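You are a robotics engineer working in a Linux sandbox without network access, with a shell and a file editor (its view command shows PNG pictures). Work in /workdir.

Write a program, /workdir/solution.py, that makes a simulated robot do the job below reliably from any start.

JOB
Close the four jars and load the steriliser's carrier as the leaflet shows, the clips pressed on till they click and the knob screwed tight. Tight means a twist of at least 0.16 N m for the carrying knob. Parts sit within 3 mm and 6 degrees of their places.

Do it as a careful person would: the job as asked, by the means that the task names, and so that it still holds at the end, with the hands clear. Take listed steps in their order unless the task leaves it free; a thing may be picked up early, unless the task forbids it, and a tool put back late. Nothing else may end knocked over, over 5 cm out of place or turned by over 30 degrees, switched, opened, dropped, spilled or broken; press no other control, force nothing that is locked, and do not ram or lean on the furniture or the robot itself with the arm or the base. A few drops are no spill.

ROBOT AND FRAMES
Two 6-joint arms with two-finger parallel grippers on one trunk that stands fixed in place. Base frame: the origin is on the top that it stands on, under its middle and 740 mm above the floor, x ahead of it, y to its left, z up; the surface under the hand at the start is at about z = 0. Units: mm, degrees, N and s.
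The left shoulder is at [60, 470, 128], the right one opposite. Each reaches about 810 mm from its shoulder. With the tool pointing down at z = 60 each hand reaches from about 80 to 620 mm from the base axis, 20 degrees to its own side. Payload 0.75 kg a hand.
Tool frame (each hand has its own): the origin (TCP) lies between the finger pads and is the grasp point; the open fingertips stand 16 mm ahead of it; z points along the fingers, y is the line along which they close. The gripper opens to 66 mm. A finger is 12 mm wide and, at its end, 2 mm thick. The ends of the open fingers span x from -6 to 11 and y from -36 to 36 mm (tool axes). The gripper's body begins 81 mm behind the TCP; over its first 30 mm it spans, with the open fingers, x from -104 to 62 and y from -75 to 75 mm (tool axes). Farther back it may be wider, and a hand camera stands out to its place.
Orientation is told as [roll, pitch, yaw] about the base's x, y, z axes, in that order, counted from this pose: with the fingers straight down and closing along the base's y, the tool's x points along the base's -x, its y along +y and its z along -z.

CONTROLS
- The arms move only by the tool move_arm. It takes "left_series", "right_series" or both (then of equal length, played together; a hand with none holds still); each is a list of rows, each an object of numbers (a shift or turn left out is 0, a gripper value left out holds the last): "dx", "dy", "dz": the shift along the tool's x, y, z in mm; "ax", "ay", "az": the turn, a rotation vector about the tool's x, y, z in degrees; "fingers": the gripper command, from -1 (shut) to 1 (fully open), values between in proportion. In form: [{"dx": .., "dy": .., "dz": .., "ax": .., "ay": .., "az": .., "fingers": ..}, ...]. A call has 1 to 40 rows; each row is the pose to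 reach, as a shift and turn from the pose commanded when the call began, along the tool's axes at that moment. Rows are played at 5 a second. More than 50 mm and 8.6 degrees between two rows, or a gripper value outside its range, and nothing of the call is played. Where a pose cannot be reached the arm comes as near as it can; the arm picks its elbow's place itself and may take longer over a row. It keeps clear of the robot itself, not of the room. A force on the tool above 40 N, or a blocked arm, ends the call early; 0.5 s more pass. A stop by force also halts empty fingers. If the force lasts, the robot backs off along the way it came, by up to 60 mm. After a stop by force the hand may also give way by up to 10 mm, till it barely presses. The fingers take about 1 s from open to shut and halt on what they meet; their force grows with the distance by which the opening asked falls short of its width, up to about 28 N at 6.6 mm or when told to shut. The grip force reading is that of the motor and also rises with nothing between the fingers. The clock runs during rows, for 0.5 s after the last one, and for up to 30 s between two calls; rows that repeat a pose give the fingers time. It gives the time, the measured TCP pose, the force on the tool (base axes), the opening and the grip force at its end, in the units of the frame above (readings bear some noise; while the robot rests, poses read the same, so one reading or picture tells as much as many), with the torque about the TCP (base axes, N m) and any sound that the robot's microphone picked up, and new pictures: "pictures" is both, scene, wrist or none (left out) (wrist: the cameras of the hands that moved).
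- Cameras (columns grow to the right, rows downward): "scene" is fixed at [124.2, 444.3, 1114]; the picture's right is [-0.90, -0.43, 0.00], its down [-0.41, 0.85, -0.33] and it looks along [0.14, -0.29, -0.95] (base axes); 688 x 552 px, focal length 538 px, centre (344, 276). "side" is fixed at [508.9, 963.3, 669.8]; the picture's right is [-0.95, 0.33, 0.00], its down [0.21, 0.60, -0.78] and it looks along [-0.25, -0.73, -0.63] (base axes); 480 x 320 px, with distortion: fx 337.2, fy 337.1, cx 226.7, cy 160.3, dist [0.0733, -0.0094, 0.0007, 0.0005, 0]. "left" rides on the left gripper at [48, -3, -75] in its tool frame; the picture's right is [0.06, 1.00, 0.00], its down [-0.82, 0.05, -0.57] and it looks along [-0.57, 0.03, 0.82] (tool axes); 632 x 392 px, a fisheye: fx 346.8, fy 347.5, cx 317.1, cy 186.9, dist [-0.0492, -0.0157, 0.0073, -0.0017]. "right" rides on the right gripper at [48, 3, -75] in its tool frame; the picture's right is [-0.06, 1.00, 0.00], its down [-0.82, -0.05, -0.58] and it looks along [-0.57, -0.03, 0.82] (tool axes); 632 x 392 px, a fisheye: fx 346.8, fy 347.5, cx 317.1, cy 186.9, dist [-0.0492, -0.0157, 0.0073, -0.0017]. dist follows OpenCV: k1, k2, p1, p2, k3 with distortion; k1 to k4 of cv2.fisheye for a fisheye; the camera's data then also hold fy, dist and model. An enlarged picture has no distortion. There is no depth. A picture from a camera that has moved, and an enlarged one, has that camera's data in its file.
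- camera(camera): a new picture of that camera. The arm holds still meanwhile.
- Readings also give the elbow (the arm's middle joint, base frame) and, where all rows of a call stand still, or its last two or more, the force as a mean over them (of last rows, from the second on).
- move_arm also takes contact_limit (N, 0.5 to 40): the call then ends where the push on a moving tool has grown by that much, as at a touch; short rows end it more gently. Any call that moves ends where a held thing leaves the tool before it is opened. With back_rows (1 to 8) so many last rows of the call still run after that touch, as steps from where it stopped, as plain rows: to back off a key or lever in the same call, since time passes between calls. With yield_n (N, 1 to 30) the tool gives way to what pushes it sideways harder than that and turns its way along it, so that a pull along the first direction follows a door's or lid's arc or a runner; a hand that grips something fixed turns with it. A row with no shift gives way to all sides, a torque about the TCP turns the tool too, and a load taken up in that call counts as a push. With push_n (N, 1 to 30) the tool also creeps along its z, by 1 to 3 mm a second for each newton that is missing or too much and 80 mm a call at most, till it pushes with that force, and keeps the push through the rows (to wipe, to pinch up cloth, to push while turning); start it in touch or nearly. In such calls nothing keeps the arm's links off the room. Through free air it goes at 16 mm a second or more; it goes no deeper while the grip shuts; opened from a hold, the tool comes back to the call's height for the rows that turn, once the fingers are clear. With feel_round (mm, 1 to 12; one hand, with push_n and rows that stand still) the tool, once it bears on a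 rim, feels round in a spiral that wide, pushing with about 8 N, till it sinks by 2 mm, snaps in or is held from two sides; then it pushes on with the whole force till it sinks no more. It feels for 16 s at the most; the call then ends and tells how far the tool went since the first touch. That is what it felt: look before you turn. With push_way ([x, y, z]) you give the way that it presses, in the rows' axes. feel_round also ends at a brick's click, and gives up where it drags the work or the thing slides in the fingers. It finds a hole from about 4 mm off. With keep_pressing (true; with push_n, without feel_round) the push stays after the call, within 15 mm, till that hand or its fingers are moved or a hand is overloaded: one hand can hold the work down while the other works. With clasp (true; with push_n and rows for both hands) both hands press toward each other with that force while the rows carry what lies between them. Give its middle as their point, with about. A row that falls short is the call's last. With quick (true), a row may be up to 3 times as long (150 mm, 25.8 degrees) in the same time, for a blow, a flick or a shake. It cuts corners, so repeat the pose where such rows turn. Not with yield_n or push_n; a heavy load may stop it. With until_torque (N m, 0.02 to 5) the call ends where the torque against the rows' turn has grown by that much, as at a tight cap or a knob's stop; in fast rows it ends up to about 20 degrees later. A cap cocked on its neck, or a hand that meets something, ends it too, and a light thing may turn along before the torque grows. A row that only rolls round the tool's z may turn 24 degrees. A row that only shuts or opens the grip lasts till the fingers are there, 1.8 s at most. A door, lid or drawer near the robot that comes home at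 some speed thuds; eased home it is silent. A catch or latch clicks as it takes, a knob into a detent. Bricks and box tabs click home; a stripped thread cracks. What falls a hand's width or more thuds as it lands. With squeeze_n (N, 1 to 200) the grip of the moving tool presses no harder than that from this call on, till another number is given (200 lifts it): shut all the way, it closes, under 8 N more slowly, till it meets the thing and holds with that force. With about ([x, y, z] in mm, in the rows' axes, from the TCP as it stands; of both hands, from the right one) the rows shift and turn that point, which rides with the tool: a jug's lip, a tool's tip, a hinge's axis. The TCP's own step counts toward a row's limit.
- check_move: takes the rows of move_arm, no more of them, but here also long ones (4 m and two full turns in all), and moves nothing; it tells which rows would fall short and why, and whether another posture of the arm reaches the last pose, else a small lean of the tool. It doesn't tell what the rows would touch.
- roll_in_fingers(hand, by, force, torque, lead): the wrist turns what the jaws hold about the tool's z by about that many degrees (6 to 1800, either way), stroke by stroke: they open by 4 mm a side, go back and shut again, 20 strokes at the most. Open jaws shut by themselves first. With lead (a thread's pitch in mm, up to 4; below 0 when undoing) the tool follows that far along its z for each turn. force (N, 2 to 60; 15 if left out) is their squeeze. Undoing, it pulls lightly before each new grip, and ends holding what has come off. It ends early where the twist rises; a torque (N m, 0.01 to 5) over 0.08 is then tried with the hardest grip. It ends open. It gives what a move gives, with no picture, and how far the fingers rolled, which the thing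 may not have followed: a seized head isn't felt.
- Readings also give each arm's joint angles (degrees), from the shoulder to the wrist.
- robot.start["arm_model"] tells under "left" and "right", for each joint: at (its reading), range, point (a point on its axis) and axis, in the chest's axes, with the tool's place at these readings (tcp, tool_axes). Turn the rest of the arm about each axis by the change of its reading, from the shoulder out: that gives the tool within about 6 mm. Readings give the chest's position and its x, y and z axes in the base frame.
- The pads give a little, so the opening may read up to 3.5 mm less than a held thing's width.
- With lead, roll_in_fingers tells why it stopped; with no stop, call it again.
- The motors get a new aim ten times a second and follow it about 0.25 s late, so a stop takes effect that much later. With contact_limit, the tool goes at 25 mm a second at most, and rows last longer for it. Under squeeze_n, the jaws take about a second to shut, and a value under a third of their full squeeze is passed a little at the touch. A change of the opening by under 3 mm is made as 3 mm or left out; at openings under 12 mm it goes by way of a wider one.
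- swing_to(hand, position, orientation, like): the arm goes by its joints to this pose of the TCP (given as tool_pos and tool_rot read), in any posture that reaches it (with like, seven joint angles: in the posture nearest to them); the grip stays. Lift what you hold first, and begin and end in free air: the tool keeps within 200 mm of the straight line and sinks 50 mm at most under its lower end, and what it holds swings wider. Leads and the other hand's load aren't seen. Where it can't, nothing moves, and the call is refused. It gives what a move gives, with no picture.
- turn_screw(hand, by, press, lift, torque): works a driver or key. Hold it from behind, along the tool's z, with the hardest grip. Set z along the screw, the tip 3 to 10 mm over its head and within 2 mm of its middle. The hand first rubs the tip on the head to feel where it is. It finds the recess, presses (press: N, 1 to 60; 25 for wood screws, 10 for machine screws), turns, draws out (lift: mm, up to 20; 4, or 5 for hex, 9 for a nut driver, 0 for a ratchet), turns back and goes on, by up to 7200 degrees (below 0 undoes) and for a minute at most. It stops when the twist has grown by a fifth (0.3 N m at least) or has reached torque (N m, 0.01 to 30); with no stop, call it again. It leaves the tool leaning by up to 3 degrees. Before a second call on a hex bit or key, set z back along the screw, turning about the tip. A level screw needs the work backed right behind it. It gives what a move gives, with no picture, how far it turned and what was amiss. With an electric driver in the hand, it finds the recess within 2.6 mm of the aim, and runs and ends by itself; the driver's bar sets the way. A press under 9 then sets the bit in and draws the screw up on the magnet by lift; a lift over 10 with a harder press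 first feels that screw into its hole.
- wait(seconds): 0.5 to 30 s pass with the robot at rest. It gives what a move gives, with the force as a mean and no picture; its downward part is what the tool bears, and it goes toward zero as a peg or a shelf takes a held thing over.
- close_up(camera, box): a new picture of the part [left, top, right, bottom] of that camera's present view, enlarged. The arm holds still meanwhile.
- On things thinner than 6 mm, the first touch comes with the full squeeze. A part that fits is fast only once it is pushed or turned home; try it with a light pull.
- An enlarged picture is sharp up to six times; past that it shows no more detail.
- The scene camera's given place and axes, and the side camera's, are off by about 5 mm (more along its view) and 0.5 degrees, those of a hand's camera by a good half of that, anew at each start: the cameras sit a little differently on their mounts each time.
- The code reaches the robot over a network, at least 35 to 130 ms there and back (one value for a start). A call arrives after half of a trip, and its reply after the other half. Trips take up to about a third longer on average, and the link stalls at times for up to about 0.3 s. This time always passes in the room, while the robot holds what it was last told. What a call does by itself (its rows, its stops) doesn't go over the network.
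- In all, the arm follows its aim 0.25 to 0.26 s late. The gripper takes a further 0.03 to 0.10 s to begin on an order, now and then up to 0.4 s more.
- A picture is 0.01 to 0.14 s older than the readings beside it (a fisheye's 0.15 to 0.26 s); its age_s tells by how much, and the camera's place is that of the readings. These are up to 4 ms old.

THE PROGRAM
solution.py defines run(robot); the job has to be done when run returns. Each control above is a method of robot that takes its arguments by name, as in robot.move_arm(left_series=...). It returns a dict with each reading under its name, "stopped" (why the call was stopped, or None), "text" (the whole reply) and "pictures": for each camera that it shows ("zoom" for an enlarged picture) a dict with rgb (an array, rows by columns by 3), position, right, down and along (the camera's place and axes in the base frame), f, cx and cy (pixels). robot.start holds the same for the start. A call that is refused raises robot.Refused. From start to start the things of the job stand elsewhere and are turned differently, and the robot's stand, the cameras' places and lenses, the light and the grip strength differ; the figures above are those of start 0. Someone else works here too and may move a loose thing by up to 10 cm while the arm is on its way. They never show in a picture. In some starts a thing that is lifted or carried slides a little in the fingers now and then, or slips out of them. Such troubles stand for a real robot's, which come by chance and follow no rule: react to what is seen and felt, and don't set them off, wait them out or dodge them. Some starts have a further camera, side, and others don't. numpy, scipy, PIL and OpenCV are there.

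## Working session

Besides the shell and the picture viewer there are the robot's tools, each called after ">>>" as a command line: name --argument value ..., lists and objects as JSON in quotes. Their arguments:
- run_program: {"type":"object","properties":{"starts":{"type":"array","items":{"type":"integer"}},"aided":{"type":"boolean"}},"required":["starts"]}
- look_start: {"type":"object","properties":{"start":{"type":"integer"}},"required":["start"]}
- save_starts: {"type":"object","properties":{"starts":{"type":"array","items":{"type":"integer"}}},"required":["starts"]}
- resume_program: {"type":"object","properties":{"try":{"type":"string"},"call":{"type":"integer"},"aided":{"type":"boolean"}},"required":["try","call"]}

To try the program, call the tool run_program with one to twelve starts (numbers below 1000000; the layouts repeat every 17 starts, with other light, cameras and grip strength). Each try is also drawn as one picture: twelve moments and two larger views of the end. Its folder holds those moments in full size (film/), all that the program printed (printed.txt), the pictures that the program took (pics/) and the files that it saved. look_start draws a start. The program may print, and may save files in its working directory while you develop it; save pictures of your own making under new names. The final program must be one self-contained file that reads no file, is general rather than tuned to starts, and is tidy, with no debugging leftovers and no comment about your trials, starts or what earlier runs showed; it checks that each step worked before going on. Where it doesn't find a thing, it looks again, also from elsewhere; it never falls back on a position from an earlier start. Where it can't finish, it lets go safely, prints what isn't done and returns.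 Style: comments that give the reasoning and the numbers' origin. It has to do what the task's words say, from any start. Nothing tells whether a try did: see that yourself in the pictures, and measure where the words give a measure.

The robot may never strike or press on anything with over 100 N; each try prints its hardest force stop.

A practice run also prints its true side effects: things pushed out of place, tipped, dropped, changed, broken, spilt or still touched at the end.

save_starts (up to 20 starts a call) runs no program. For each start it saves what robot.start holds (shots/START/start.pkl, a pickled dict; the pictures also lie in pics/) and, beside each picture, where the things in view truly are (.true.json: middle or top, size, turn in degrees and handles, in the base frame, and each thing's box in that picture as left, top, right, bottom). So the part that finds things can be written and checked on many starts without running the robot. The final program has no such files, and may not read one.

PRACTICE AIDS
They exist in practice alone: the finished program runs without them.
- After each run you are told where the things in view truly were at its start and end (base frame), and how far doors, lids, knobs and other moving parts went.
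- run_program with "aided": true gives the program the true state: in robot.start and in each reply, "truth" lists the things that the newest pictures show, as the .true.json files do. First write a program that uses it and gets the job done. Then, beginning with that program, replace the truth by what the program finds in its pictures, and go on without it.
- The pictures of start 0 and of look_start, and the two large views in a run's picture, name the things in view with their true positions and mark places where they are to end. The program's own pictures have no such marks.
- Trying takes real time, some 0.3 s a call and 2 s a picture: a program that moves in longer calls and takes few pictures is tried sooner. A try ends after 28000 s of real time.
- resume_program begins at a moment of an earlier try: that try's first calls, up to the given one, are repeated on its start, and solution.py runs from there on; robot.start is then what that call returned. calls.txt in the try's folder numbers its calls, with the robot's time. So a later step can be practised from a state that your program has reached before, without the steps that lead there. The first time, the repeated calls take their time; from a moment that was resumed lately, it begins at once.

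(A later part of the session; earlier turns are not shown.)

```bash
cd /workdir; cat src/d_room.py src/e_edges.py src/f_shapes.py
```

```text
# ---------------------------------------------------------------------------------------------
# Keeping clear of things
# ---------------------------------------------------------------------------------------------

def block(x, y, top, radius=0.0, half=(0.0, 0.0), yaw=0.0):
    """An obstacle that stands on the table: a rectangle widened by a radius, up to a height."""
    return np.array([x, y, yaw, *half, radius, top], float)


# The trunk's pole and foot and the arms' feet, measured in the scene pictures.
ROBOT_BLOCKS = [block(0, 0, 1200, 25), block(0, 0, 60, 55)] + [
    part for y in (470, -470) for part in (block(60, y, 25, 105), block(60, y, 165, 65))]


def finger_outline(opening, levels):
    """For each level (tool z) the finger's span in x and its inner and outer y.

    Measured in close-ups that one hand took of the other: the fingers are wedges whose inner
    faces part by 4 degrees toward the hand.
    """
    half = opening / 2
    return (np.interp(levels, [-58, -40, 16], [-26, -18.7, -1.7]),
            np.interp(levels, [-58, -20, 16], [29, 16, 8.2]),
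            half + np.interp(levels, [-80, 16], [7, 0]),
            half + np.interp(levels, [-60, -20, 16], [28, 15.2, 1.85]))


def hand_balls(opening):
    """Balls (x, y, z, radius) in the tool frame that cover the hand, margin included.

    The margin grows from the fingertips, which the hand camera guides, to the hand's body.
    """
    levels = np.array([16, 9, 0, -10, -22, -34, -46, -58, -70])
    balls = [grid(np.linspace(left, right, 3 if z > -5 else 5), [-outer, -inner, inner, outer], z,
                  np.interp(z, [-58, 16], [3.5, 0.8]))
             for z, left, right, inner, outer in zip(levels, *finger_outline(opening, levels))]
    balls += [grid([-18, 0, 18], np.linspace(-66, 66, 9), [-92], [15]),        # the fingers' rail
              grid([34, 50], [0], [-85], [17]),                                # the camera
              grid([-101, -88, -72], [-11, 11], [-110, -132], [18]),           # the box opposite it
              grid([0], [0], [-135, -165, -200], [48])]                        # motor and wrist
    return np.vstack(balls)


def carried(pose, balls):
    """Balls taken along by a pose, or by each pose of a stack."""
    centres = apply(pose, balls[:, :3])
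    return np.concatenate([centres, np.broadcast_to(balls[:, 3:], centres.shape[:-1] + (1,))], -1)


def beside(x, y, obstacle):
    """How far these places are from a block, seen from above; below 0 inside it."""
    middle_x, middle_y, yaw, half_x, half_y, rounding, _ = obstacle
    cos, sin = np.cos(np.radians(yaw)), np.sin(np.radians(yaw))
    u = np.abs(cos * (x - middle_x) + sin * (y - middle_y)) - half_x
    v = np.abs(cos * (y - middle_y) - sin * (x - middle_x)) - half_y
    return np.hypot(np.maximum(u, 0), np.maximum(v, 0)) + np.minimum(np.maximum(u, v), 0) - rounding


def clearance(balls, blocks, enough=40.0):
    """The least gap between each set of balls and the blocks or the table, up to enough."""
    x, y, z, radius = np.moveaxis(balls, -1, 0)
    gaps = np.minimum(z - radius, enough)
    for obstacle in blocks:
        middle_x, middle_y, _, half_x, half_y, rounding, top = obstacle
        span = np.hypot(half_x, half_y) + rounding + enough + radius.max(initial=0)
        if x.size and x.min() - span < middle_x < x.max() + span and y.min() - span < middle_y < y.max() + span:
            near = (z - radius < top + enough) & (np.abs(x - middle_x) < span) & (np.abs(y - middle_y) < span)
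            aside, above = beside(x[near], y[near], obstacle), z[near] - top
            outside = np.hypot(np.maximum(aside, 0), np.maximum(above, 0))
            gaps[near] = np.minimum(gaps[near], outside + np.minimum(np.maximum(aside, above), 0) - radius[near])
    return gaps.min(-1)


def arm_clearance(arm, joints, balls, blocks, enough=40.0):
    """The clearance of the forearm, and of balls that ride with the tool, at each posture."""
    _, fore, tool = arm.links(joints)
    forearm = grid(np.linspace(0, 270, 10), [0], [0], [38])
    return clearance(np.concatenate([carried(tool, balls), carried(fore, forearm)], -2), blocks, enough)


def travel(joints):
    """The length of a joint move, in steps of 2 degrees of the arm or 6 of the wrist."""
    return np.max(np.abs(joints) / [2, 2, 2, 6, 6, 6], -1)


def between(*postures):
    return np.vstack([np.linspace(a, b, int(travel(b - a)) + 2)[1:] for a, b in zip(postures, postures[1:])])


def lowest(tool, balls):
    return np.min(apply(tool, balls[:, :3])[..., 2] - balls[:, 3], -1)


def ways_out(arm, joints, balls):
    """The posture itself, and others that are lifted to various heights, drawn in and swung aside."""
    height, reach, aside = grid([110, 175, 225, 280], [600, 380], [0, -8, 8]).T
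    tool = arm.tool(joints)
    rise = np.maximum(height - lowest(tool, balls), 0)
    wrist = tool[:3, 3] - HAND_LENGTH * tool[:3, 2] - SHOULDERS[arm.side][:3, 3]
    room = np.minimum(reach, np.sqrt(np.maximum(595 ** 2 - (wrist[2] + rise) ** 2, 1)))     # 595: the elbow's limit
    pull = wrist[:2, None] * (np.minimum(1, room / length(wrist[:2])) - 1)
    lifted = arm.solve(shift(*pull, rise) @ tool)
    lifted[np.abs(lifted - joints)[:, [3, 5]].max(1) > 60, 3:] = joints[3:]     # rather than flip the wrist
    lifted[:, 0] += aside
    return np.vstack([joints, np.clip(lifted, JOINT_LOW, JOINT_HIGH)])


def route(arm, goal, balls, blocks):
    """A path to the goal posture: straight if that is free, else up, across and down."""
    ends = np.array([arm.joints, goal])
    tips, floors, gaps = arm.tool(ends)[:, :3, 3], lowest(arm.tool(ends), balls), arm_clearance(arm, ends, balls, blocks)

    def risk(path):
        # On the way the arm trails its path by a centimetre or two, so it needs 28 mm, and it stays
        # above a jar's height in case one has been moved. Near the ends it only has to gain room.
        tools = arm.tool(path)
        far = length(tools[..., None, :3, 3] - tips)
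        need = np.minimum(28, np.min(gaps + 0.15 * far, -1) - 1)
        short = (need - arm_clearance(arm, path, balls, blocks)) / np.maximum(need, 2)
        low = np.minimum(95, np.min(floors + 0.6 * far, -1) - 25) - lowest(tools, balls)
        return np.where(short.max(-1) < 0.7, 60 * short.max(-1).clip(0) + low.max(-1).clip(0), np.inf)

    if risk(between(*ends)) == 0:
        return between(*ends)
    outs, ins = (ways_out(arm, end, balls) for end in ends)
    out_costs, in_costs = (travel(ways - end) + risk(np.linspace(end, ways, 16, axis=1))
                           for end, ways in zip(ends, (outs, ins)))
    bounds = out_costs[:, None] + travel(outs[:, None] - ins) + in_costs
    best, least = None, np.inf
    for i, j in zip(*np.unravel_index(np.argsort(bounds, None), bounds.shape)):
        if bounds[i, j] >= least:
            break
        cost = bounds[i, j] + risk(between(outs[i], ins[j]))
        if cost < least:
            best, least = between(ends[0], outs[i], ins[j], goal), cost
    if best is None:
        raise Trouble(f"no free way for the {arm.side} arm")
    return best


# ---------------------------------------------------------------------------------------------
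# Finding a shape's pose by its edges
# ---------------------------------------------------------------------------------------------
# A shape is a table of samples along its edges. A row holds the point, the edge's direction, the
# normals of the two faces that meet there, and how much the sample counts when none, one or both
# of these faces look at the camera.
POINT, ALONG, FACE_A, FACE_B, COUNTS = (slice(i, i + 3) for i in range(0, 15, 3))
SHARP, SOFT, OUTLINE, HOLLOW, GLASS, UNSEEN = (
    (0, 1, 1), (0, 1, 0.4), (0, 1, 0), (0, 0, 0.5), (0.4, 1, 0.7), (0, 0, 0))


def edge(start, end, face_a, face_b, counts, step=2.5):
    start, end = np.array(start, float), np.array(end, float)
    parts = max(1, round(length(end - start) / step))
    return np.array([[*(start + (end - start) * (i + 0.5) / parts), *unit(end - start), *face_a, *face_b, *counts]
                     for i in range(parts)])


def moved(pose, edges):
    """The samples carried by a pose, or a copy of them for each pose of a stack."""
    vectors = edges[:, :12].reshape(-1, 3) @ np.swapaxes(pose[..., :3, :3], -1, -2)
    vectors[..., ::4, :] += pose[..., None, :3, 3]
    vectors = vectors.reshape(-1, 12)
    return np.hstack([vectors, np.tile(edges[:, COUNTS], (len(vectors) // len(edges), 1))])


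def lathe(*profile, step=2.5):
    """A round body; its profile of (radius, height, counts) runs up the outside and down the inside."""
    corners = np.array([[radius, 0, height] for radius, height, _ in profile], float)
    faces = unit(np.cross([0, 1, 0], np.diff(corners, axis=0)))
    edges = []
    for corner, (_, _, counts), below, above in zip(corners[1:], profile[1:], faces, faces[1:]):
        if any(counts):
            angles = np.linspace(0, 360, max(16, round(2 * np.pi * corner[0] / step)), endpoint=False)
            edges.append(moved(turn("z", angles), np.array([[*corner, 0, 1, 0, *below, *above, *counts]])))
    # A smooth side has an edge only where it turns away from the camera.
    for start, end, face, (_, _, counts) in zip(corners, corners[1:], faces, profile[1:]):
        if face[0] > 0.7 and length(end - start) > 3 and any(counts):
            halves = apply(turn("z", [-5, 5]), [face])[:, 0]
            edges.append(moved(turn("z", np.arange(0, 360, 10)), edge(start, end, *halves, OUTLINE, step)))
    return np.vstack(edges)


def prism(corners, low, high, counts=SHARP, step=2.5):
    """A polygon, given anticlockwise, drawn out from one height to another."""
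    corners = np.array(corners, float)
    ahead = np.roll(corners, -1, 0)
    faces = unit(np.cross(np.pad(ahead - corners, [(0, 0), (0, 1)]), [0, 0, 1]))
    edges = []
    for a, b, face, before in zip(corners, ahead, faces, np.roll(faces, 1, 0)):
        edges += [edge([*a, z], [*b, z], face, [0, 0, up], counts, step) for z, up in ((low, -1), (high, 1))]
        bend = np.cross(before, face)[2]
        edges.append(edge([*a, low], [*a, high], before, face,
                          counts if bend > 0.5 else OUTLINE if bend > 0 else HOLLOW if bend < -0.5 else UNSEEN, step))
    return np.vstack(edges)


def cuboid(left, right, front, back, low, high, counts=SHARP, step=2.5):
    return prism([(left, front), (right, front), (right, back), (left, back)], low, high, counts, step)


def unobstructed(points, eye, pillars):
    """Which points the eye sees past these upright cylinders (x, y, radius, top)."""
    free = np.ones(len(points), bool)
    sight = eye - points
    for x, y, radius, top in pillars:
        offset = [x, y] - points[:, :2]
        below_top = np.clip((top - points[:, 2]) / np.maximum(sight[:, 2], 1e-6), 0, 1)
        nearest = np.clip(np.sum(offset * sight[:, :2], 1) / (length(sight[:, :2]) ** 2 + 1e-6), 0, below_top)
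        free &= (below_top == 0) | (length(offset - nearest[:, None] * sight[:, :2]) > radius)
    return free


class Shape:
    """The edges of a thing. With a tone, a measure of its colour, only rises of that tone count."""

    def __init__(self, *edges, tone=None):
        self.edges = np.vstack(edges)
        self.tone = tone

    def outline(self, view, pose, pillars=()):
        """The samples that face the camera, how much each counts, and which of them nothing hides."""
        sight = apply(inverse(pose), [view.eye]) - self.edges[:, POINT]
        facing = sum(np.sum(sight * self.edges[:, face], 1) > 0 for face in (FACE_A, FACE_B))
        counts = np.choose(facing, self.edges[:, COUNTS].T)
        edges, counts = self.edges[counts > 0], counts[counts > 0]
        points = apply(pose, edges[:, POINT])
        return edges, counts, view.shows(view.pixels(points)) & unobstructed(points, view.eye, pillars)

    def image(self, view):
        return view.layer(self.tone, lambda: cv2.GaussianBlur(
            view.colours if self.tone is None else self.tone(view.colours).astype(np.float32), (0, 0), 0.6))


def project(view, poses, edges):
    """Each sample's pixel, and the direction in the picture that leads out across its edge."""
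    pixels, ahead, outward = (view.pixels(apply(poses, edges[:, POINT] + 0.1 * way))
                              for way in (0, edges[:, ALONG], edges[:, FACE_A] + edges[:, FACE_B]))
    across = unit(ahead - pixels)[..., ::-1] * [1, -1]
    return pixels, across * np.copysign(1, np.sum(across * (outward - pixels), -1))[..., None]


def nearest_edges(image, pixels, across, width):
    """How far across each sample the likeliest edge lies (pixels), and how steep it is."""
    steps = np.arange(-round(5 * width) - 3, round(5 * width) + 4) / 2
    aside = np.array([-1.5, 0, 1.5])[:, None, None, None] * (across[:, None, ::-1] * [1, -1])
    places = (pixels[:, None] + steps[:, None] * across[:, None] + aside).astype(np.float32)
    strips = [cv2.remap(image, strip, None, cv2.INTER_CUBIC, borderMode=cv2.BORDER_REPLICATE) for strip in places]
    profile = sum(strips) / 3
    slope, lengthwise = profile[:, :-2] - profile[:, 2:], (strips[2] - strips[0])[:, 1:-1] / 3
    slope, lengthwise = ((length(slope), length(lengthwise)) if image.ndim == 3
                         else (np.maximum(slope, 0), np.abs(lengthwise)))
    slope = np.sqrt(np.maximum(slope ** 2 - (2 * lengthwise) ** 2, 0))     # drops edges over 27 degrees askew
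    before, here, after = slope[:, :-2], slope[:, 1:-1], slope[:, 2:]
    peaks = np.sqrt(here) * ((here > before) & (here >= after)) * np.exp(-0.5 * (steps[2:-2] / width) ** 2)
    best = np.arange(len(pixels)), peaks.argmax(1)
    between_steps = 0.25 * (before - after)[best] / np.minimum((before + after - 2 * here)[best], -1e-6)
    return steps[2:-2][best[1]] + np.clip(between_steps, -0.25, 0.25), here[best] * (peaks[best] > 0)


class Fit:
    """The pose, close to a first guess, at which a shape's edges lie on those in the views.

    doubt holds the guess's six standard deviations, or, in columns, the ways in which it may be
    wrong. score is the share of the samples in sight that lie on an edge; seen is the share of all
    samples that are in sight; weight is the inverse covariance that the pictures alone give;
    change is how far the edges lie from those of the guess, in pixels.
    """

    FAINT, CLEAR = 1.2, 6.0     # steepness (grey levels per pixel) of picture noise and of a sure edge
    SCATTER = 0.1               # pixels; what is left of the errors when all samples are averaged

    def __init__(self, shape, views, guess, doubt, start=None, widths=(3, 2, 1.4, 1, 1), pillars=()):
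        modes = np.diag(doubt) if np.ndim(doubt) == 1 else doubt
        self.pose = guess if start is None else start
        amounts = np.linalg.lstsq(modes, gap(self.pose, guess), rcond=None)[0]
        for width in widths:
            slopes, misses, steep, counts, total = map(np.concatenate, zip(
                *(self.compare(shape, view, width, pillars) for view in views)))
            sure = np.clip((steep - self.FAINT) / (self.CLEAR - self.FAINT), 0, 1) ** 0.5
            step = np.zeros(len(amounts))
            for _ in range(4):
                left = misses - slopes @ modes @ step
                weights = counts * sure / (1 + (2 * left / width) ** 2) / (total.mean() * (width * self.SCATTER) ** 2)
                self.weight = slopes.T * weights @ slopes
                step = np.linalg.solve(modes.T @ self.weight @ modes + np.eye(len(step)),
                                       modes.T @ (slopes.T @ (weights * misses)) - amounts)
            amounts += step
            self.pose = nudge(guess, modes @ amounts)
        self.score = np.sum(counts * sure * np.exp(-0.5 * (left / widths[-1]) ** 2)) / max(counts.sum(), 1e-6)
        self.seen = counts.sum() / total.sum()
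        self.change = np.sqrt(np.sum(weights * (slopes @ modes @ amounts) ** 2) / max(weights.sum(), 1e-9))

    def compare(self, shape, view, width, pillars):
        edges, counts, free = shape.outline(view, self.pose, pillars)
        pixels, across = project(view, self.pose, edges)
        nudged = view.pixels(apply(nudge(self.pose, 0.01 * np.eye(6)), edges[:, POINT]))
        slopes = np.sum((nudged - pixels) * across, -1).T / 0.01
        misses, steep = nearest_edges(shape.image(view), np.clip(pixels, -9, 9999), across, width)
        return slopes, misses, steep, counts * free, [counts.sum()]


def edge_field(image, hidden, blur):
    """At each pixel, the edges nearby as a vector; colour edges have no sign, so their angle is doubled."""
    image = cv2.GaussianBlur(image, (0, 0), max(0.5, blur / 3))
    right, down = (cv2.Sobel(image, cv2.CV_32F, *order, scale=max(1, blur / 2) / 8) for order in ((1, 0), (0, 1)))
    if image.ndim == 3:
        dot = functools.partial(np.einsum, "ijk,ijk->ij")
        field = np.dstack([dot(right, right) - dot(down, down), 2 * dot(right, down)])
        field /= length(field)[..., None] + (0.6 * Fit.CLEAR) ** 2
    else:
        field = -np.dstack([right, down])
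        field /= length(field)[..., None] + Fit.CLEAR
    return cv2.GaussianBlur(field * ~hidden[..., None], (0, 0), blur)


def scan(shape, view, guesses, shifts, step, keep, pillars):
    """Try each guess at each shift, which lie step mm apart, and give the best few poses."""
    blur = max(1.0, round(1.1 * step * view.scale(guesses[0])) / 2)
    image = shape.image(view)
    field = view.layer((shape.tone, blur), lambda: edge_field(image, view.hidden, blur))
    scores = []
    for guess in guesses:
        edges, counts, _ = shape.outline(view, guess)
        few = np.random.default_rng(0).permutation(len(edges))[:220]
        points = apply(guess, edges[few, POINT])
        counts = counts[few] * unobstructed(points, view.eye, pillars) / counts[few].sum()
        right, down = project(view, guess, edges[few])[1].T
        expected = [right * right - down * down, 2 * right * down] if image.ndim == 3 else [right, down]
        places = view.pixels(points + shifts[:, None]).astype(np.float32)
        found = cv2.remap(field, places, None, cv2.INTER_LINEAR)
        scores.append(found.reshape(len(shifts), -1) @ (np.transpose(expected) * counts[:, None]).ravel())
    poses = (shift(*shifts.T) @ np.array(guesses)[:, None]).reshape(-1, 4, 4)
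    order = np.argsort(-np.ravel(scores))[:400]
    marks = apply(poses[order], shape.edges[::len(shape.edges) // 12, POINT])
    best = []
    for i in range(len(order)):
        if len(best) < keep and all(length(marks[i] - marks[j]).max() > 2.1 * step for j in best):
            best.append(i)
    return poses[order[best]]


def locate(shape, view, guesses, doubt, spread, step, plane=np.eye(3), keep=3, pillars=(), centred=False):
    """The best fit within spread mm of the guesses, along the first two columns of plane.

    The doubt is counted from the first guess if centred, else from each pose that the scan finds.
    """
    span = np.arange(-round(spread / step), round(spread / step) + 1) * step
    scale = view.scale(guesses[0])
    last = max(1.0, 0.3 * scale)    # the shapes are true to about 0.3 mm
    widths = [*np.geomspace(max(0.8 * step * scale, 2 * last), last, 5), last]
    fits = [Fit(shape, [view], guesses[0] if centred else start, doubt, start, widths, pillars)
            for start in scan(shape, view, guesses, grid(span, span, [0]) @ plane.T, step, keep, pillars)]
    return max(fits, key=lambda fit: fit.score)


def about(point, pose, doubt):
    """The ways in which a pose may be wrong, if it turns about this point and not its origin."""
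    return gap(shift(*point) @ to_pose(0.01 * np.diag(doubt)) @ shift(*-np.asarray(point)) @ pose, pose).T / 0.01


# ---------------------------------------------------------------------------------------------
# The things, as measured in close-ups from many sides
# ---------------------------------------------------------------------------------------------

def darkness(colours):
    return -np.minimum(colours.mean(-1), 110)


def finger_shape(opening):
    """The three edges of each finger that the hand camera sees against the background."""
    (left, *_, tip_left), (_, right, _, tip_right), (inner, *_, tip_inner), (_, outer, _, tip_outer) = (
        finger_outline(opening, [-40, -20, 0, 16]))
    lines = [([tip_right - 1, tip_inner, 16], [tip_left + 1, tip_inner, 16], [0, -1, 1]),
             ([tip_left, tip_inner, 16], [left, inner, -40], [-1, -1, 0]),
             ([tip_right, tip_outer, 16], [right, outer, -20], [1, 1, 0])]
    return Shape(*(edge(*(np.multiply(v, [1, side, 1]) for v in (start, end, out, out)), (1, 1, 1), step=1.5)
                   for start, end, out in lines for side in (1, -1)), tone=darkness)


# The carrier's frame has the thermometer's tube on its y axis. Its tray stands on feet, 6 mm high.
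RING_RADIUS, RING_TOP, TUBE_Y, TUBE_TOP = 66.05, 26.0, 88.05, 62.1
FLOOR, JAR_FOOT, WASHER_TOP, STUD_TOP = 9.0, 12.0, 135.0, 147.0
CARRIER_SHAPE = Shape(
    lathe((0, 6, UNSEEN), (107, 6, (0, 0.3, 0)), (107, 22, SHARP), (102.9, 22, SHARP), (102.9, FLOOR, UNSEEN), step=6),
    moved(turn("z", [45, 135, 225, 315]) @ shift(RING_RADIUS),
          lathe((29.8, FLOOR, UNSEEN), (29.8, RING_TOP, SHARP), (27.9, RING_TOP, SHARP), (27.9, FLOOR, HOLLOW),
                (0, FLOOR, UNSEEN), step=4)),
    moved(shift(0, TUBE_Y), lathe((11.2, RING_TOP, UNSEEN), (11.2, TUBE_TOP, SHARP), (9.65, TUBE_TOP, SHARP),
                                  (9.65, FLOOR, UNSEEN), step=2)),
    lathe((3.95, 46, UNSEEN), (3.95, 121, OUTLINE), (3.95, 122, UNSEEN), step=5),
    lathe((0, 132, UNSEEN), (9, 132, OUTLINE), (9, 134.4, SOFT), (3.9, WASHER_TOP, UNSEEN), (3.9, 146, OUTLINE),
          (3, STUD_TOP, SOFT), (0, STUD_TOP, UNSEEN), step=1.5))


def orangeness(colours):
    """High on a seal, and about nothing on wood, steel and glass."""
    return colours @ np.float32([1.0, -1.6, 0.6])


def greenness(colours):
    """Clear glass hardly differs in brightness from what lies behind it, but it tints it green."""
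    tint = cv2.GaussianBlur(colours @ np.float32([-0.3, 1, -0.7]) / (colours[..., 1] + 10), (0, 0), 0.8)
    return np.clip(1200 * (tint - np.median(tint[::4, ::4])), -70, 150)


def brightness(colours):
    return colours[..., 0]


def warmth(colours):
    return colours @ np.float32([1.5, 0.0, -1.5])


# Round things have their origin in the middle of their underside.
JAR_SHAPE = Shape(lathe(
    (0, 0, UNSEEN), (24, 0, (0, 0.6, 0)), (25.7, 2.5, (0, 0.6, 0)), (25.7, 68, (0, 0.1, 0)), (28.6, 72, OUTLINE),
    (28.6, 77, OUTLINE), (0, 77, UNSEEN)), tone=greenness)
# From close above, the thin wall hardly shows and the fruit's edges mislead; the flange is plain.
FLANGE_SHAPE = Shape(lathe((0, 72, UNSEEN), (28.6, 72, OUTLINE), (28.6, 77, OUTLINE), (0, 77, UNSEEN), step=1.5),
                     tone=greenness)
LID_SHAPE = Shape(lathe(
    (0, 0, UNSEEN), (15.5, 0, (0.4, 0.4, 0.4)), (18.2, 6.9, (0.3, 0.3, 0.3)), (28.5, 6.9, (0.2, 1, 0.2)),
    (28.5, 15.4, (0, 1, 0.2)), (27, 17, (0, 1, 0.3)), (0, 17, UNSEEN)))
KNOB_SHAPE = Shape(lathe(
    (0, 0, UNSEEN), (11.7, 0, (0, 0.3, 0)), (11.7, 13, UNSEEN), (17.2, 15.6, OUTLINE), (18, 28.7, OUTLINE),
    (17.5, 30.4, OUTLINE), (15, 32, OUTLINE), (0, 32, UNSEEN), step=1.5), tone=darkness)
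THERMOMETER_SHAPE = Shape(
    lathe((7.3, 55, UNSEEN), (7.3, 163, OUTLINE), (7.3, 164, UNSEEN), step=4),
    lathe((0, 166.6, UNSEEN), (8.3, 166.6, OUTLINE), (8.3, 184, SOFT), (0, 184, UNSEEN), step=1.5))


def seal_shape():
    """The ring, with its tab along x."""
    ring = lathe((23.1, 0.4, UNSEEN), (28.6, 0.4, OUTLINE), (28.6, 2.8, OUTLINE), (23.1, 2.8, OUTLINE),
                 (23.1, 0.4, OUTLINE), (28.6, 0.4, UNSEEN))
    tab = cuboid(26, 39.3, -5, 5, 1, 2.4, OUTLINE, step=0.8)
    return Shape(ring[(ring[:, 0] < 25) | (np.abs(ring[:, 1]) > 6)], tab[tab[:, 0] > 29.5], tone=orangeness)


def clip_shape():
    """The bar along x with its origin under the middle, the legs below and the block on top."""
    leg = [(29.8, 0), (29.8, -17), (32.8, -23.4), (34, -23.4), (32.4, 1.6)]
    band = prism(leg + [(-x, z) for x, z in leg[::-1]], -7, 7, SOFT, step=2)
    top = cuboid(-13.1, 13.1, -6.8, 6.8, 1.6, 10.4, SOFT, step=1.5)
    return Shape(moved(turn("x", 90), band), top[top[:, 2] > 2])


def stand_shape():
    body = cuboid(-28, 28, -28, 28, 5, 45, SOFT)
    return Shape(cuboid(-39.8, 39.8, -39.8, 39.8, 1, 5, OUTLINE), body[body[:, 2] > 5.1],
                 lathe((12, 45, UNSEEN), (8, 45, SOFT), (8, 30, UNSEEN)))


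RACK_SHAPE = Shape(cuboid(-40, 40, -166, 166, 0, 5, OUTLINE, step=5), tone=warmth)
# An A3 sheet that leans back by 30 degrees; its origin is the middle of its lower edge.
LEAFLET_SHAPE = Shape(moved(turn("y", 30), cuboid(0, 1, -210, 210, 0, 301, OUTLINE, step=8)), tone=brightness)
```

```bash
cd /workdir; cat src/g_find.py src/h_bench.py
```

```text
# ---------------------------------------------------------------------------------------------
# Finding things anywhere on the table
# ---------------------------------------------------------------------------------------------
# Colour proposes places, and the fit of the edges decides. Colours are first balanced so that the
# table has this one, which takes out each camera's cast and brightness.
TABLE_COLOUR = np.array([122.0, 138.0, 144.0])
PLAN_STEP = 2.0
PLAN_X, PLAN_Y = np.arange(-60, 860, PLAN_STEP), np.arange(-780, 780, PLAN_STEP)


def close_to(values, wanted, width):
    return np.exp(-0.5 * ((values - wanted) / width) ** 2)


def has_hue(wanted, width):
    def cue(colours):
        hue, saturation, _ = cv2.split(cv2.cvtColor(colours, cv2.COLOR_RGB2HSV))
        return close_to(wrap(hue - wanted), 0, width) * np.clip((saturation - 0.12) / 0.3, 0, 1)
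    return cue


def has_tint(red, blue, width):
    """For pale things: red and blue are given as parts of green."""
    def cue(colours):
        r, g, b = cv2.split(colours + 4)
        return close_to(r / g, red, width) * close_to(b / g, blue, width)
    return cue


def is_bright(colours):
    return np.clip((brightness(colours) - 148) / 25, 0, 1)


def is_dark(colours):
    return np.clip((100 - colours.mean(-1)) / 35, 0, 1)


def is_rough(colours):
    """Bare steel mirrors the table's colour, and shows only by its glints and shadows."""
    smooth = cv2.medianBlur(colours.clip(0, 255).astype(np.uint8), 21)
    return np.clip(length(colours - smooth) / 30 - 0.3, 0, 1)


class Kind:
    """What the things of one sort look like, and how they may rest on the table.

    cue rates colours, and patch is the ring (inner radius, outer radius, height) that it fills.
    rests are pairs of a pose over that patch's middle and the turns that look different there.
    A thing counts as seen when its cue and its edges reach the two numbers in enough.
    """

    def __init__(self, name, count, shape, cue, patch, rests, enough, spread=12, step=2):
        self.name, self.count, self.shape, self.cue, self.patch = name, count, shape, cue, patch
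        self.rests, self.enough, self.spread, self.step = rests, enough, spread, step
        self.points = np.vstack([[0, 0, 0], shape.edges[:, POINT]])


UPRIGHT = (np.eye(4), [0])
ANY_TURN = np.arange(0, 360, 8)
# The flange is wider than the body, so a jar on its side lifts its mouth by 2 degrees.
JAR_ON_SIDE = (shift(0, 0, 27.2) @ turn("y", 87.8) @ shift(0, 0, -40), ANY_TURN)
CLIP_ON_SIDE = (shift(0, 0, 7) @ turn("x", 90) @ shift(0, 0, 6), ANY_TURN)
CLIP_ON_LEGS = (shift(0, 0, 23.4), ANY_TURN[ANY_TURN < 180])
WOOD = has_hue(33, 12)

LEAFLET = Kind("leaflet", 1, LEAFLET_SHAPE, is_bright, (0, 210, 60),
               [(shift(-70), np.arange(-15, 16, 3))], (0.1, 0.4), spread=112, step=8)
CARRIER = Kind("carrier", 1, CARRIER_SHAPE, has_tint(1.02, 0.98, 0.05), (0, 105, 16),
               [(np.eye(4), np.arange(0, 90, 3))], (0.3, 0.5))
STAND = Kind("stand", 1, stand_shape(), WOOD, (0, 40, 25), [(np.eye(4), np.arange(0, 90, 6))], (0.6, 0.6))
SEAL = Kind("seal", 4, seal_shape(), has_hue(16, 9), (22, 29, 20), [(shift(0, 0, 16), ANY_TURN)], (0.35, 0.6))
RACK = Kind("rack", 1, RACK_SHAPE, WOOD, (0, 170, 6), [(np.eye(4), np.arange(0, 180, 4))], (0.06, 0.5),
            spread=96, step=8)
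JARS = [Kind(name + " jar", 1, JAR_SHAPE, has_hue(hue, width), (0, 25, 45), [UPRIGHT, JAR_ON_SIDE], (0.25, 0.35))
        for name, hue, width in (("cherry", 358, 14), ("bean", 100, 22), ("mirabelle", 47, 10), ("damson", 275, 25))]
LID = Kind("lid", 4, LID_SHAPE, has_tint(0.92, 0.95, 0.04), (0, 28, 12), [UPRIGHT], (0.25, 0.6))
KNOB = Kind("knob", 1, KNOB_SHAPE, is_dark, (0, 18, 28), [UPRIGHT], (0.6, 0.55))
THERMOMETER = Kind("thermometer", 1, THERMOMETER_SHAPE, has_hue(4, 12), (0, 9, 185), [(shift(0, 0, 6), [0])],
                   (0.4, 0.5))
CLIP = Kind("clip", 4, clip_shape(), is_rough, (0, 34, 7), [CLIP_ON_SIDE, CLIP_ON_LEGS], (0.19, 0.57))
# Big and plain things come first, since what they cover is left out when looking for the rest.
KINDS = [CARRIER, LEAFLET, STAND, SEAL, RACK, *JARS, LID, KNOB, THERMOMETER, CLIP]


class Thing:
    def __init__(self, kind, pose):
        self.kind, self.pose = kind, pose

    @property
    def points(self):
        return apply(self.pose, self.kind.points)

    @property
    def middle(self):
        return (self.points.min(0) + self.points.max(0)) / 2

    def shape_from(self, eye):
        end_on = abs(unit(eye - self.middle) @ self.pose[:3, 2]) > 0.75
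        return FLANGE_SHAPE if self.kind in JARS and end_on else self.kind.shape

    def blocks(self):
        yaw, top = bearing(self.pose[:3, 0]), self.points[:, 2].max()
        if self.kind is CARRIER:
            (x, y, _), tube = apply(self.pose, [[0, 0, 0], [0, TUBE_Y, 0]])
            return [block(x, y, RING_TOP, 107), block(x, y, WASHER_TOP, 9), block(x, y, STUD_TOP, 4),
                    block(*tube[:2], TUBE_TOP, 11.2)]
        if self.kind is LEAFLET:    # steps that cover its slope and its back leg
            return [block(*apply(self.pose, [[150 + front / 2, 0, 0]])[0, :2], (front + 15) * 1.73, 0,
                          (150 - front / 2, 212), yaw) for front in range(0, 150, 15)]
        if self.kind in (*JARS, LID, KNOB, THERMOMETER) and lean(self.pose) < 10:
            return [block(*self.middle[:2], top, np.ptp(self.points[:, 0]) / 2)]
        centre, size, angle = cv2.minAreaRect(self.points[:, :2].astype(np.float32))
        return [block(*centre, 16 if self.kind is RACK else top, 0, np.divide(size, 2), angle)]


def plan_view(view, height):
    """The balanced colours on a level plane, seen from above, and where the picture shows them."""
    def make():
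        pixels = view.pixels(grid(PLAN_X, PLAN_Y, [height])).reshape(len(PLAN_X), len(PLAN_Y), 2)
        soft = view.layer("soft", lambda: cv2.GaussianBlur(view.colours, (0, 0), 1.0))
        colours, shown = cv2.remap(soft, pixels.astype(np.float32), None, cv2.INTER_LINEAR), view.shows(pixels)
        middle = shown & (np.abs(PLAN_X - 330) < 280)[:, None] & (np.abs(PLAN_Y) < 580)
        bluer = colours[middle] if middle.any() else TABLE_COLOUR[None]
        bluer = bluer[bluer[:, 2] - bluer[:, 0] >= np.median(bluer[:, 2] - bluer[:, 0])]
        return (colours * TABLE_COLOUR / np.median(bluer, 0)).astype(np.float32), shown, pixels
    return view.layer(("plan", height), make)


def off_table(view):
    """For each place of the plan, how far it lies beyond the table's edge; below 0 on the table."""
    def make():
        colours, shown, _ = plan_view(view, 0)
        bare = shown & (has_tint(0.887, 1.042, 0.05)(colours) > 0.3) & (colours[..., 1] > 80)
        wide = cv2.morphologyEx(bare.astype(np.uint8), cv2.MORPH_OPEN, np.ones((13, 13)))
        outline = np.zeros_like(wide)
        if wide.any():
            cv2.fillConvexPoly(outline, cv2.convexHull(cv2.findNonZero(wide)), 1)
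        beyond = PLAN_STEP * (ndimage.distance_transform_edt(1 - outline) - ndimage.distance_transform_edt(outline))
        robot = np.min([beside(PLAN_X[:, None], PLAN_Y, part) for part in ROBOT_BLOCKS], 0)
        return np.where(robot > 5, beyond, np.inf)
    return view.layer("table", make)


def search(kind, view, others):
    """The things of this kind that the view may show beside the others, the surest first."""
    inner, outer, height = kind.patch
    colours, _, pixels = plan_view(view, height)
    cover = view.at(view.pose)
    for other in others:
        if (kind, other.kind) not in ((SEAL, RACK), (RACK, SEAL), (THERMOMETER, STAND), (STAND, THERMOMETER)):
            cover.hide(other.points, 4 * view.scale(other.pose))
    span = np.arange(-(outer + 20) // PLAN_STEP, (outer + 20) // PLAN_STEP + 1) * PLAN_STEP
    radius = np.hypot(span[:, None], span)
    patch = (radius >= inner) & (radius <= outer)
    round_it = (radius < inner - 6) | (np.abs(radius - outer - 12) < 6)
    # A tall thing may lean out over the edge, while the floor's pattern would pass for low ones.
    cue, free = kind.cue(colours).astype(np.float32), cover.shows(pixels) & (off_table(view) < min(20, 3 * height - 30))
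    rating = (cv2.filter2D(cue * free, -1, patch / patch.sum())
              - cv2.filter2D(cue * free, -1, round_it / round_it.sum())) * free
    peaks = np.argwhere((rating == ndimage.maximum_filter(rating, outer)) & (rating > kind.enough[0]))
    found = []
    for i, j in peaks[np.argsort(-rating[tuple(peaks.T)])][:3 * kind.count]:
        fits = [locate(kind.shape, cover, shift(PLAN_X[i], PLAN_Y[j]) @ turn("z", turns) @ rest,
                       [3 * kind.step, 3 * kind.step, 6, 0.4, 0.4, 10], kind.spread, kind.step)
                for rest, turns in kind.rests]
        best = np.argmax([fit.score + 0.08 * (fit is fits[0]) for fit in fits])
        # Its height is better known from how it rests than from its size in the picture.
        fit, sight = fits[best], fits[best].pose[:3, 3] - view.eye
        thing = Thing(kind, shift(*(sight * (kind.rests[best][0][2, 3] - fit.pose[2, 3]) / sight[2])) @ fit.pose)
        thing.sureness = fit.score + 0.3 * rating[i, j]
        thing.cue, thing.score, thing.seen = rating[i, j], fit.score, fit.seen  # DEV
        thing.margin = fit.score - kind.enough[1] if fit.seen > 0.45 else -1
        found.append(thing)
    view.layers = {"table": off_table(view)}      # the others are large, and few are needed twice
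    found.sort(key=lambda thing: (thing.margin < 0, -thing.sureness))
    return [thing for i, thing in enumerate(found)
            if all(length(thing.middle - better.middle) > 25 for better in found[:i])]


# ---------------------------------------------------------------------------------------------
# What stands where, and where the arms truly are
# ---------------------------------------------------------------------------------------------

OPEN_HAND = hand_balls(FULL_OPENING)
FOLDED = [-35, 112, 0, 103, 0]      # shoulder to wrist, with the fingertips 260 mm above the table
FAR_WALL = block(1000, 0, 2000, 0, (150, 2000))


def levelled(pose):
    """The pose set upright on the table."""
    return shift(*pose[:2, 3]) @ turn("z", bearing(pose[:3, 0]))


def viewpoints(arm, point, distances, slants, blocks):
    """The postures from which the hand camera sees the point, just beyond the fingertips."""
    around, slant, roll, distance = grid(np.arange(0, 360, 30), slants, np.arange(0, 360, 45), distances).T
    cameras = (shift(*point) @ turn("z", around) @ turn("y", slant) @ turn("z", roll)
               @ shift(0, 0, distance) @ turn("x", 169))
    postures = arm.solve(cameras @ inverse(arm.mount))
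    postures = postures[arm.allows(postures) & (np.abs(postures[:, 3]) < 70) & (postures[:, 4] > 25)]
    return postures[arm_clearance(arm, postures, OPEN_HAND, blocks) > 30]


class Calibration:
    """Finds an arm's errors from hand pictures of its own fingers and of the empty carrier."""

    VIEWS = 9
    MODEL_ERROR = [0.25, 0.25, 0.25, 0.05, 0.05, 0.05]  # what the chain leaves unexplained

    def __init__(self, arm, carrier):
        self.arm, self.carrier = arm, carrier
        self.doubt = np.diag(arm.SPREAD)    # its columns are the ways in which the errors may be off
        self.fingers = None

    @staticmethod
    def sighting(view, fit, floor):
        """A fit as the camera sees it, and the matrix that turns a miss into standard deviations."""
        axes = np.kron(np.eye(2), view.pose[:3, :3])
        covariance = np.linalg.inv(axes.T @ fit.weight @ axes + 1e-4 * np.eye(6)) + np.diag(np.square(floor))
        return inverse(view.pose) @ fit.pose, np.linalg.cholesky(np.linalg.inv(covariance)).T

    def best_postures(self, blocks):
        """Pick, one by one, the views that tell the most about the errors."""
        arm = self.arm
        postures = viewpoints(arm, self.carrier[:3, 3] + [0, 0, 30], [260, 330], [10, 25, 40], blocks)
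        seen = [inverse(arm.camera(postures, arm.errors + 0.01 * way)) @ self.carrier for way in (0, *self.doubt)]
        slopes = np.stack([gap(pose, seen[0]) / 0.01 / self.MODEL_ERROR for pose in seen[1:]], -1)
        gains, known, chosen = np.swapaxes(slopes, 1, 2) @ slopes, np.eye(24), []
        for _ in range(self.VIEWS):
            chosen.append(np.argmax(np.linalg.slogdet(known + gains)[1]))
            known = known + gains[chosen[-1]]
            gains[chosen[-1]] = 0
        return sorted(postures[chosen], key=lambda joints: joints[5])

    def see_fingers(self, views):
        arm = self.arm
        views = [view.at(arm.mount) for view in views]
        for view in views:
            view.hidden = np.zeros_like(view.hidden)
        fit = Fit(finger_shape(FULL_OPENING), views, np.eye(4), about(arm.mount[:3, 3], np.eye(4), arm.SPREAD[arm.MOUNT]),
                  widths=(25, 18, 12, 8, 6, 4, 3, 2, 1.5, 1.5))
        if fit.score < 0.6:
            raise Trouble(f"the {arm.side} camera does not make out its fingers")
        self.fingers = self.sighting(views[0], fit, [0.1] * 6)

    def see_carrier(self, joints, view):
        """The carrier as this view shows it, searched for wherever the errors may yet put it."""
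        view = view.at(self.arm.camera(joints))
        errors = self.arm.errors + np.random.default_rng(0).normal(size=(80, 24)) @ self.doubt.T
        guesses = view.pose @ inverse(self.arm.camera(joints, errors)) @ self.carrier
        loose, across = [20, 20, 20, 3, 3, 3], view.pose[:3, :3]
        fit = locate(CARRIER_SHAPE, view, guesses, loose, 12, 3, across)
        closer = [nudge(fit.pose, [*(depth * across[:, 2]), 0, 0, 0]) for depth in (0, -3, 3, -6, 6)]
        fit = locate(CARRIER_SHAPE, view, closer, loose, 4, 1, across, keep=2)
        log('cal',self.arm.side,round(fit.score,2),round(fit.seen,2))  # DEV
        return [(joints, *self.sighting(view, fit, self.MODEL_ERROR))] if fit.score > 0.74 else []

    def solve(self, sightings):
        """Fit the errors to the sightings, and tell how many of these agree with the result."""
        arm = self.arm
        joints, seen, scales = map(np.array, zip(*sightings))

        def misses(amounts):
            errors = arm.USUAL + arm.SPREAD * amounts
            carrier = scales @ gap(inverse(arm.camera(joints, errors)) @ self.carrier, seen)[..., None]
            fingers = self.fingers[1] @ gap(inverse(nudge(arm.mount, errors[arm.MOUNT])), self.fingers[0])
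            return np.concatenate([carrier.ravel(), fingers, amounts])

        result = optimize.least_squares(misses, (arm.errors - arm.USUAL) / arm.SPREAD, loss="soft_l1", f_scale=2)
        arm.errors = arm.USUAL + arm.SPREAD * result.x
        self.doubt = arm.SPREAD[:, None] * np.linalg.cholesky(np.linalg.inv(result.jac.T @ result.jac))
        log('cal miss',length(result.fun[:-30].reshape(-1, 6)))  # DEV
        return np.sum(length(result.fun[:-30].reshape(-1, 6)) < 8)

    def run(self, blocks):
        arm, shots, sightings = self.arm, [], []
        outline = apply(self.carrier, np.vstack([grid([-88, 88], [-88, 88], [0]), [0, 0, STUD_TOP]]))
        for posture in self.best_postures(blocks):
            arm.go(route(arm, posture, OPEN_HAND, blocks))
            shots.append((arm.joints, arm.picture(outline, 35)))
        self.see_fingers([arm.lens] + [view for _, view in shots[::2]])
        for shot in shots:
            sightings += self.see_carrier(*shot)
            if sightings:
                self.solve(sightings)
        # The first views were searched with little to go by, so all are looked at once more.
        sightings = [sighting for shot in shots for sighting in self.see_carrier(*shot)]
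        if len(sightings) < 7 or self.solve(sightings) < 7:
            raise Trouble(f"the {arm.side} camera's views of the carrier do not agree")


class Bench:
    """The arms, the scene camera and all that is known about the things on the table."""

    def __init__(self, robot):
        self.robot = robot
        self.arms = [Arm(robot, "left"), Arm(robot, "right")]
        self.scene = View(robot.start["pictures"]["scene"])
        self.things = []
        self.parked = set()
        self.lost = []          # things that were not where they were thought to be
        self.searched = False

    def all(self, *kinds):
        return [thing for thing in self.things if thing.kind in kinds]

    def blocks(self, *leave_out):
        # Until the tall things have been found, they may stand anywhere.
        known = self.searched or self.all(THERMOMETER) and self.all(LEAFLET)
        unknown = [] if known else [block(400, 0, 195, 0, (300, 700))]
        return [*ROBOT_BLOCKS, FAR_WALL, *unknown,
                *(part for thing in self.things if thing not in leave_out for part in thing.blocks())]

    # ----- clearing the view

    def park(self, arm, waist=90):
        """Fold the arm over its foot and swing it aside, out of the other's way and the camera's."""
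        waist = np.copysign(waist, SHOULDERS[arm.side][1, 3])
        if arm not in self.parked:
            arm.go(route(arm, np.array([arm.joints[0], *FOLDED]), OPEN_HAND, self.blocks()))
        if abs(arm.joints[0] - waist) > 5:
            arm.go([[arm.joints[0], *FOLDED], [waist, *FOLDED]])
        self.parked.add(arm)

    def clear_view(self):
        """Swing the arms behind the table, where they hide the least from the scene camera."""
        for arm in sorted(self.arms, key=lambda arm: arm in self.parked):
            self.park(arm, 155)
            arm.go([[arm.joints[0], -15, 100, 0, 95, 0]])

    def use(self, arm):
        """Only one arm works at a time, so that the two never meet."""
        for other in set(self.arms) - self.parked - {arm}:
            self.park(other)
        if arm in self.parked:
            arm.go([[arm.joints[0], *FOLDED], [0, *FOLDED]])
            self.parked.remove(arm)

    # ----- the scene camera

    def without_robot(self, view):
        view.hide(grid([-45, 45], [-45, 45], [0, 60]), 2)
        for arm in self.arms:
            upper, fore, tool = arm.links(arm.joints)
            for link, corners in ((SHOULDERS[arm.side], grid([-75, 75], [-75, 75], [-128, -40])),
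                                  (SHOULDERS[arm.side] @ turn("z", 45), grid([-80, 80], [-80, 80], [-128])),
                                  (upper, grid([-25, 25], [-40, 40], [0, 300])),
                                  (upper, grid([-20, 90], [-50, 50], [265, 335])),
                                  (fore, grid([0, 300], [-25, 25], [-25, 25])),
                                  (tool, grid([-100, 55], [-25, 25], [-135, -80])),
                                  (tool, grid([-30, 30], [-70, 70], [-200, -60])),
                                  (tool, grid([-15, 15], [-1, 1], [-60, 16]) * [1, arm.opening / 2 + 10, 1])):
                view.hide(apply(link, corners), 2)
        return view

    def close_up(self, points):
        box = self.scene.box_round(points, 8, self.scene.size[0] / self.scene.size[1])
        shot = self.robot.close_up(camera="scene", box=box)["pictures"]["zoom"]
        return self.without_robot(View(shot).at(self.scene.pose))

    def overview(self):
        """The scene picture three times enlarged, pieced together from nine close-ups."""
        whole = self.robot.camera(camera="scene")["pictures"]["scene"]
        (width, height), centre = self.scene.size, 3 * self.scene.centre
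        canvas = np.zeros((3 * height, 3 * width, 3), np.uint8)
        for left, top in itertools.product(*(np.linspace(0, size * 2 // 3, 3, dtype=int) for size in (width, height))):
            box = [int(v) for v in (left, top, min(width, left + width // 3 + 1), top + height // 3)]
            tile = View(self.robot.close_up(camera="scene", box=box)["pictures"]["zoom"])
            # Each close-up has its own exposure, which would leave edges at the seams.
            gain = whole["rgb"][box[1]:box[3], box[0]:box[2]].mean() / tile.rgb.mean()
            zoom = 3 * self.scene.focal[0] / tile.focal[0]
            cv2.warpAffine((tile.rgb * gain).clip(0, 255).astype(np.uint8),
                           np.column_stack([zoom * np.eye(2), centre - zoom * tile.centre]),
                           canvas.shape[1::-1], canvas, cv2.INTER_LINEAR, cv2.BORDER_TRANSPARENT)
        view = View(dict(whole, rgb=canvas, f=3 * self.scene.focal[0], fy=3 * self.scene.focal[1], cx=centre[0], cy=centre[1]))
        SAVE.setdefault('overviews',[]).append(pack(self.without_robot(view.at(self.scene.pose))))  # DEV
        return self.without_robot(view.at(self.scene.pose))

    def measure_carrier(self, rough):
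        """The empty carrier's exact pose. Since it stands level, it also shows the scene camera's error."""
        view = self.close_up(rough.points)
        fit = locate(CARRIER_SHAPE, view, [nudge(rough.pose, [0, 0, z, 0, 0, yaw])
                                           for z in (0, -8, 8) for yaw in (0, -2, 2)], [8, 8, 10, 0.7, 0.7, 5], 4, 0.8)
        # Only the tube tells one quarter turn from another.
        fit = max((Fit(CARRIER_SHAPE, [view], fit.pose @ turn("z", quarter), [2, 2, 5, 0.5, 0.5, 2])
                   for quarter in (0, 90, 180, 270)), key=lambda fit: fit.score)
        log('scene carrier',to_six(fit.pose),fit.score)  # DEV
        if fit.score < 0.7:
            raise Trouble("the carrier is not clearly seen")
        self.scene.pose = levelled(fit.pose) @ inverse(fit.pose) @ self.scene.pose
        return Thing(CARRIER, levelled(fit.pose))

    # ----- finding everything

    def missing(self):
        return [kind for kind in KINDS if len(self.all(kind)) < kind.count]

    def add_from(self, view):
        """Take up the missing things that the view shows, and tell where else they may be."""
        hints = []
        for kind in self.missing():
            found = search(kind, view, self.things)
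            # What has been lost more than once at one place is likely a shadow or a glint.
            for thing in found:
                losses = sum(lost.kind is kind and length(lost.middle - thing.middle) < 12 for lost in self.lost)
                thing.margin -= 0.12 * max(0, losses - 1)
            found = sorted(found, key=lambda thing: thing.margin < 0)[:kind.count - len(self.all(kind))]
            log('  found',kind.name,['%s %.2f/%.2f'%(t.middle.round(),t.cue,t.score) for t in found])  # DEV
            self.things += [thing for thing in found if thing.margin >= 0]
            hints += [thing.middle for thing in found if thing.margin < 0]
        return hints

    def look_around(self, spots, kinds):
        """Search with the hand cameras, spot by spot, till none of these kinds is missing."""
        for spot in spots:
            if not set(kinds) & set(self.missing()):
                break
            self.searched = False
            for arm in sorted(self.arms, key=lambda arm: length(SHOULDERS[arm.side][:3, 3] - spot)):
                postures = viewpoints(arm, spot, [330, 400], [0, 15, 30], self.blocks())
                if len(postures):
                    self.use(arm)
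                    steepest = np.argmax(unit(arm.camera(postures)[:, :3, 3] - spot)[:, 2] - np.abs(postures[:, 5]) / 2000)
                    arm.go(route(arm, postures[steepest], OPEN_HAND, self.blocks()))
                    view = arm.picture()
                    SAVE.setdefault('looks',[]).append(pack(view))  # DEV
                    self.add_from(view)
                    log('look_around',spot,[k.name for k in self.missing()])  # DEV
                    break
        self.searched = True

    def spots_to_search(self, view):
        """Take up what the scene camera shows. Then its hints come first, then where it saw least."""
        spots = grid([120, 330, 540], np.arange(-600, 601, 200), [0])
        blind = ndimage.uniform_filter(1.0 - plan_view(view, 0)[1], 100)
        blind = blind[np.searchsorted(PLAN_X, spots[:, 0]), np.searchsorted(PLAN_Y, spots[:, 1])]
        return [*self.add_from(view), *spots[np.argsort(-blind)]]

    def survey(self, kinds, hints=()):
        """Look for missing things: close by, then with the scene camera, then all over the table."""
        self.look_around(hints, kinds)
        if set(kinds) & set(self.missing()):
            self.clear_view()
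            self.look_around(self.spots_to_search(self.overview()), kinds)

    def set_up(self):
        """Find the things and calibrate both arms."""
        self.clear_view()
        view = self.overview()
        rough = search(CARRIER, view, [])
        if not rough:
            raise Trouble("the carrier is not seen")
        self.things, self.searched = [self.measure_carrier(rough[0])], False
        view = view.at(self.scene.pose)
        view.layers = {}
        spots = self.spots_to_search(view)
        log('missing',[k.name for k in self.missing()])  # DEV
        for arm in self.arms:
            self.use(arm)
            Calibration(arm, self.things[0].pose).run(self.blocks())
        self.look_around(spots, KINDS)
```

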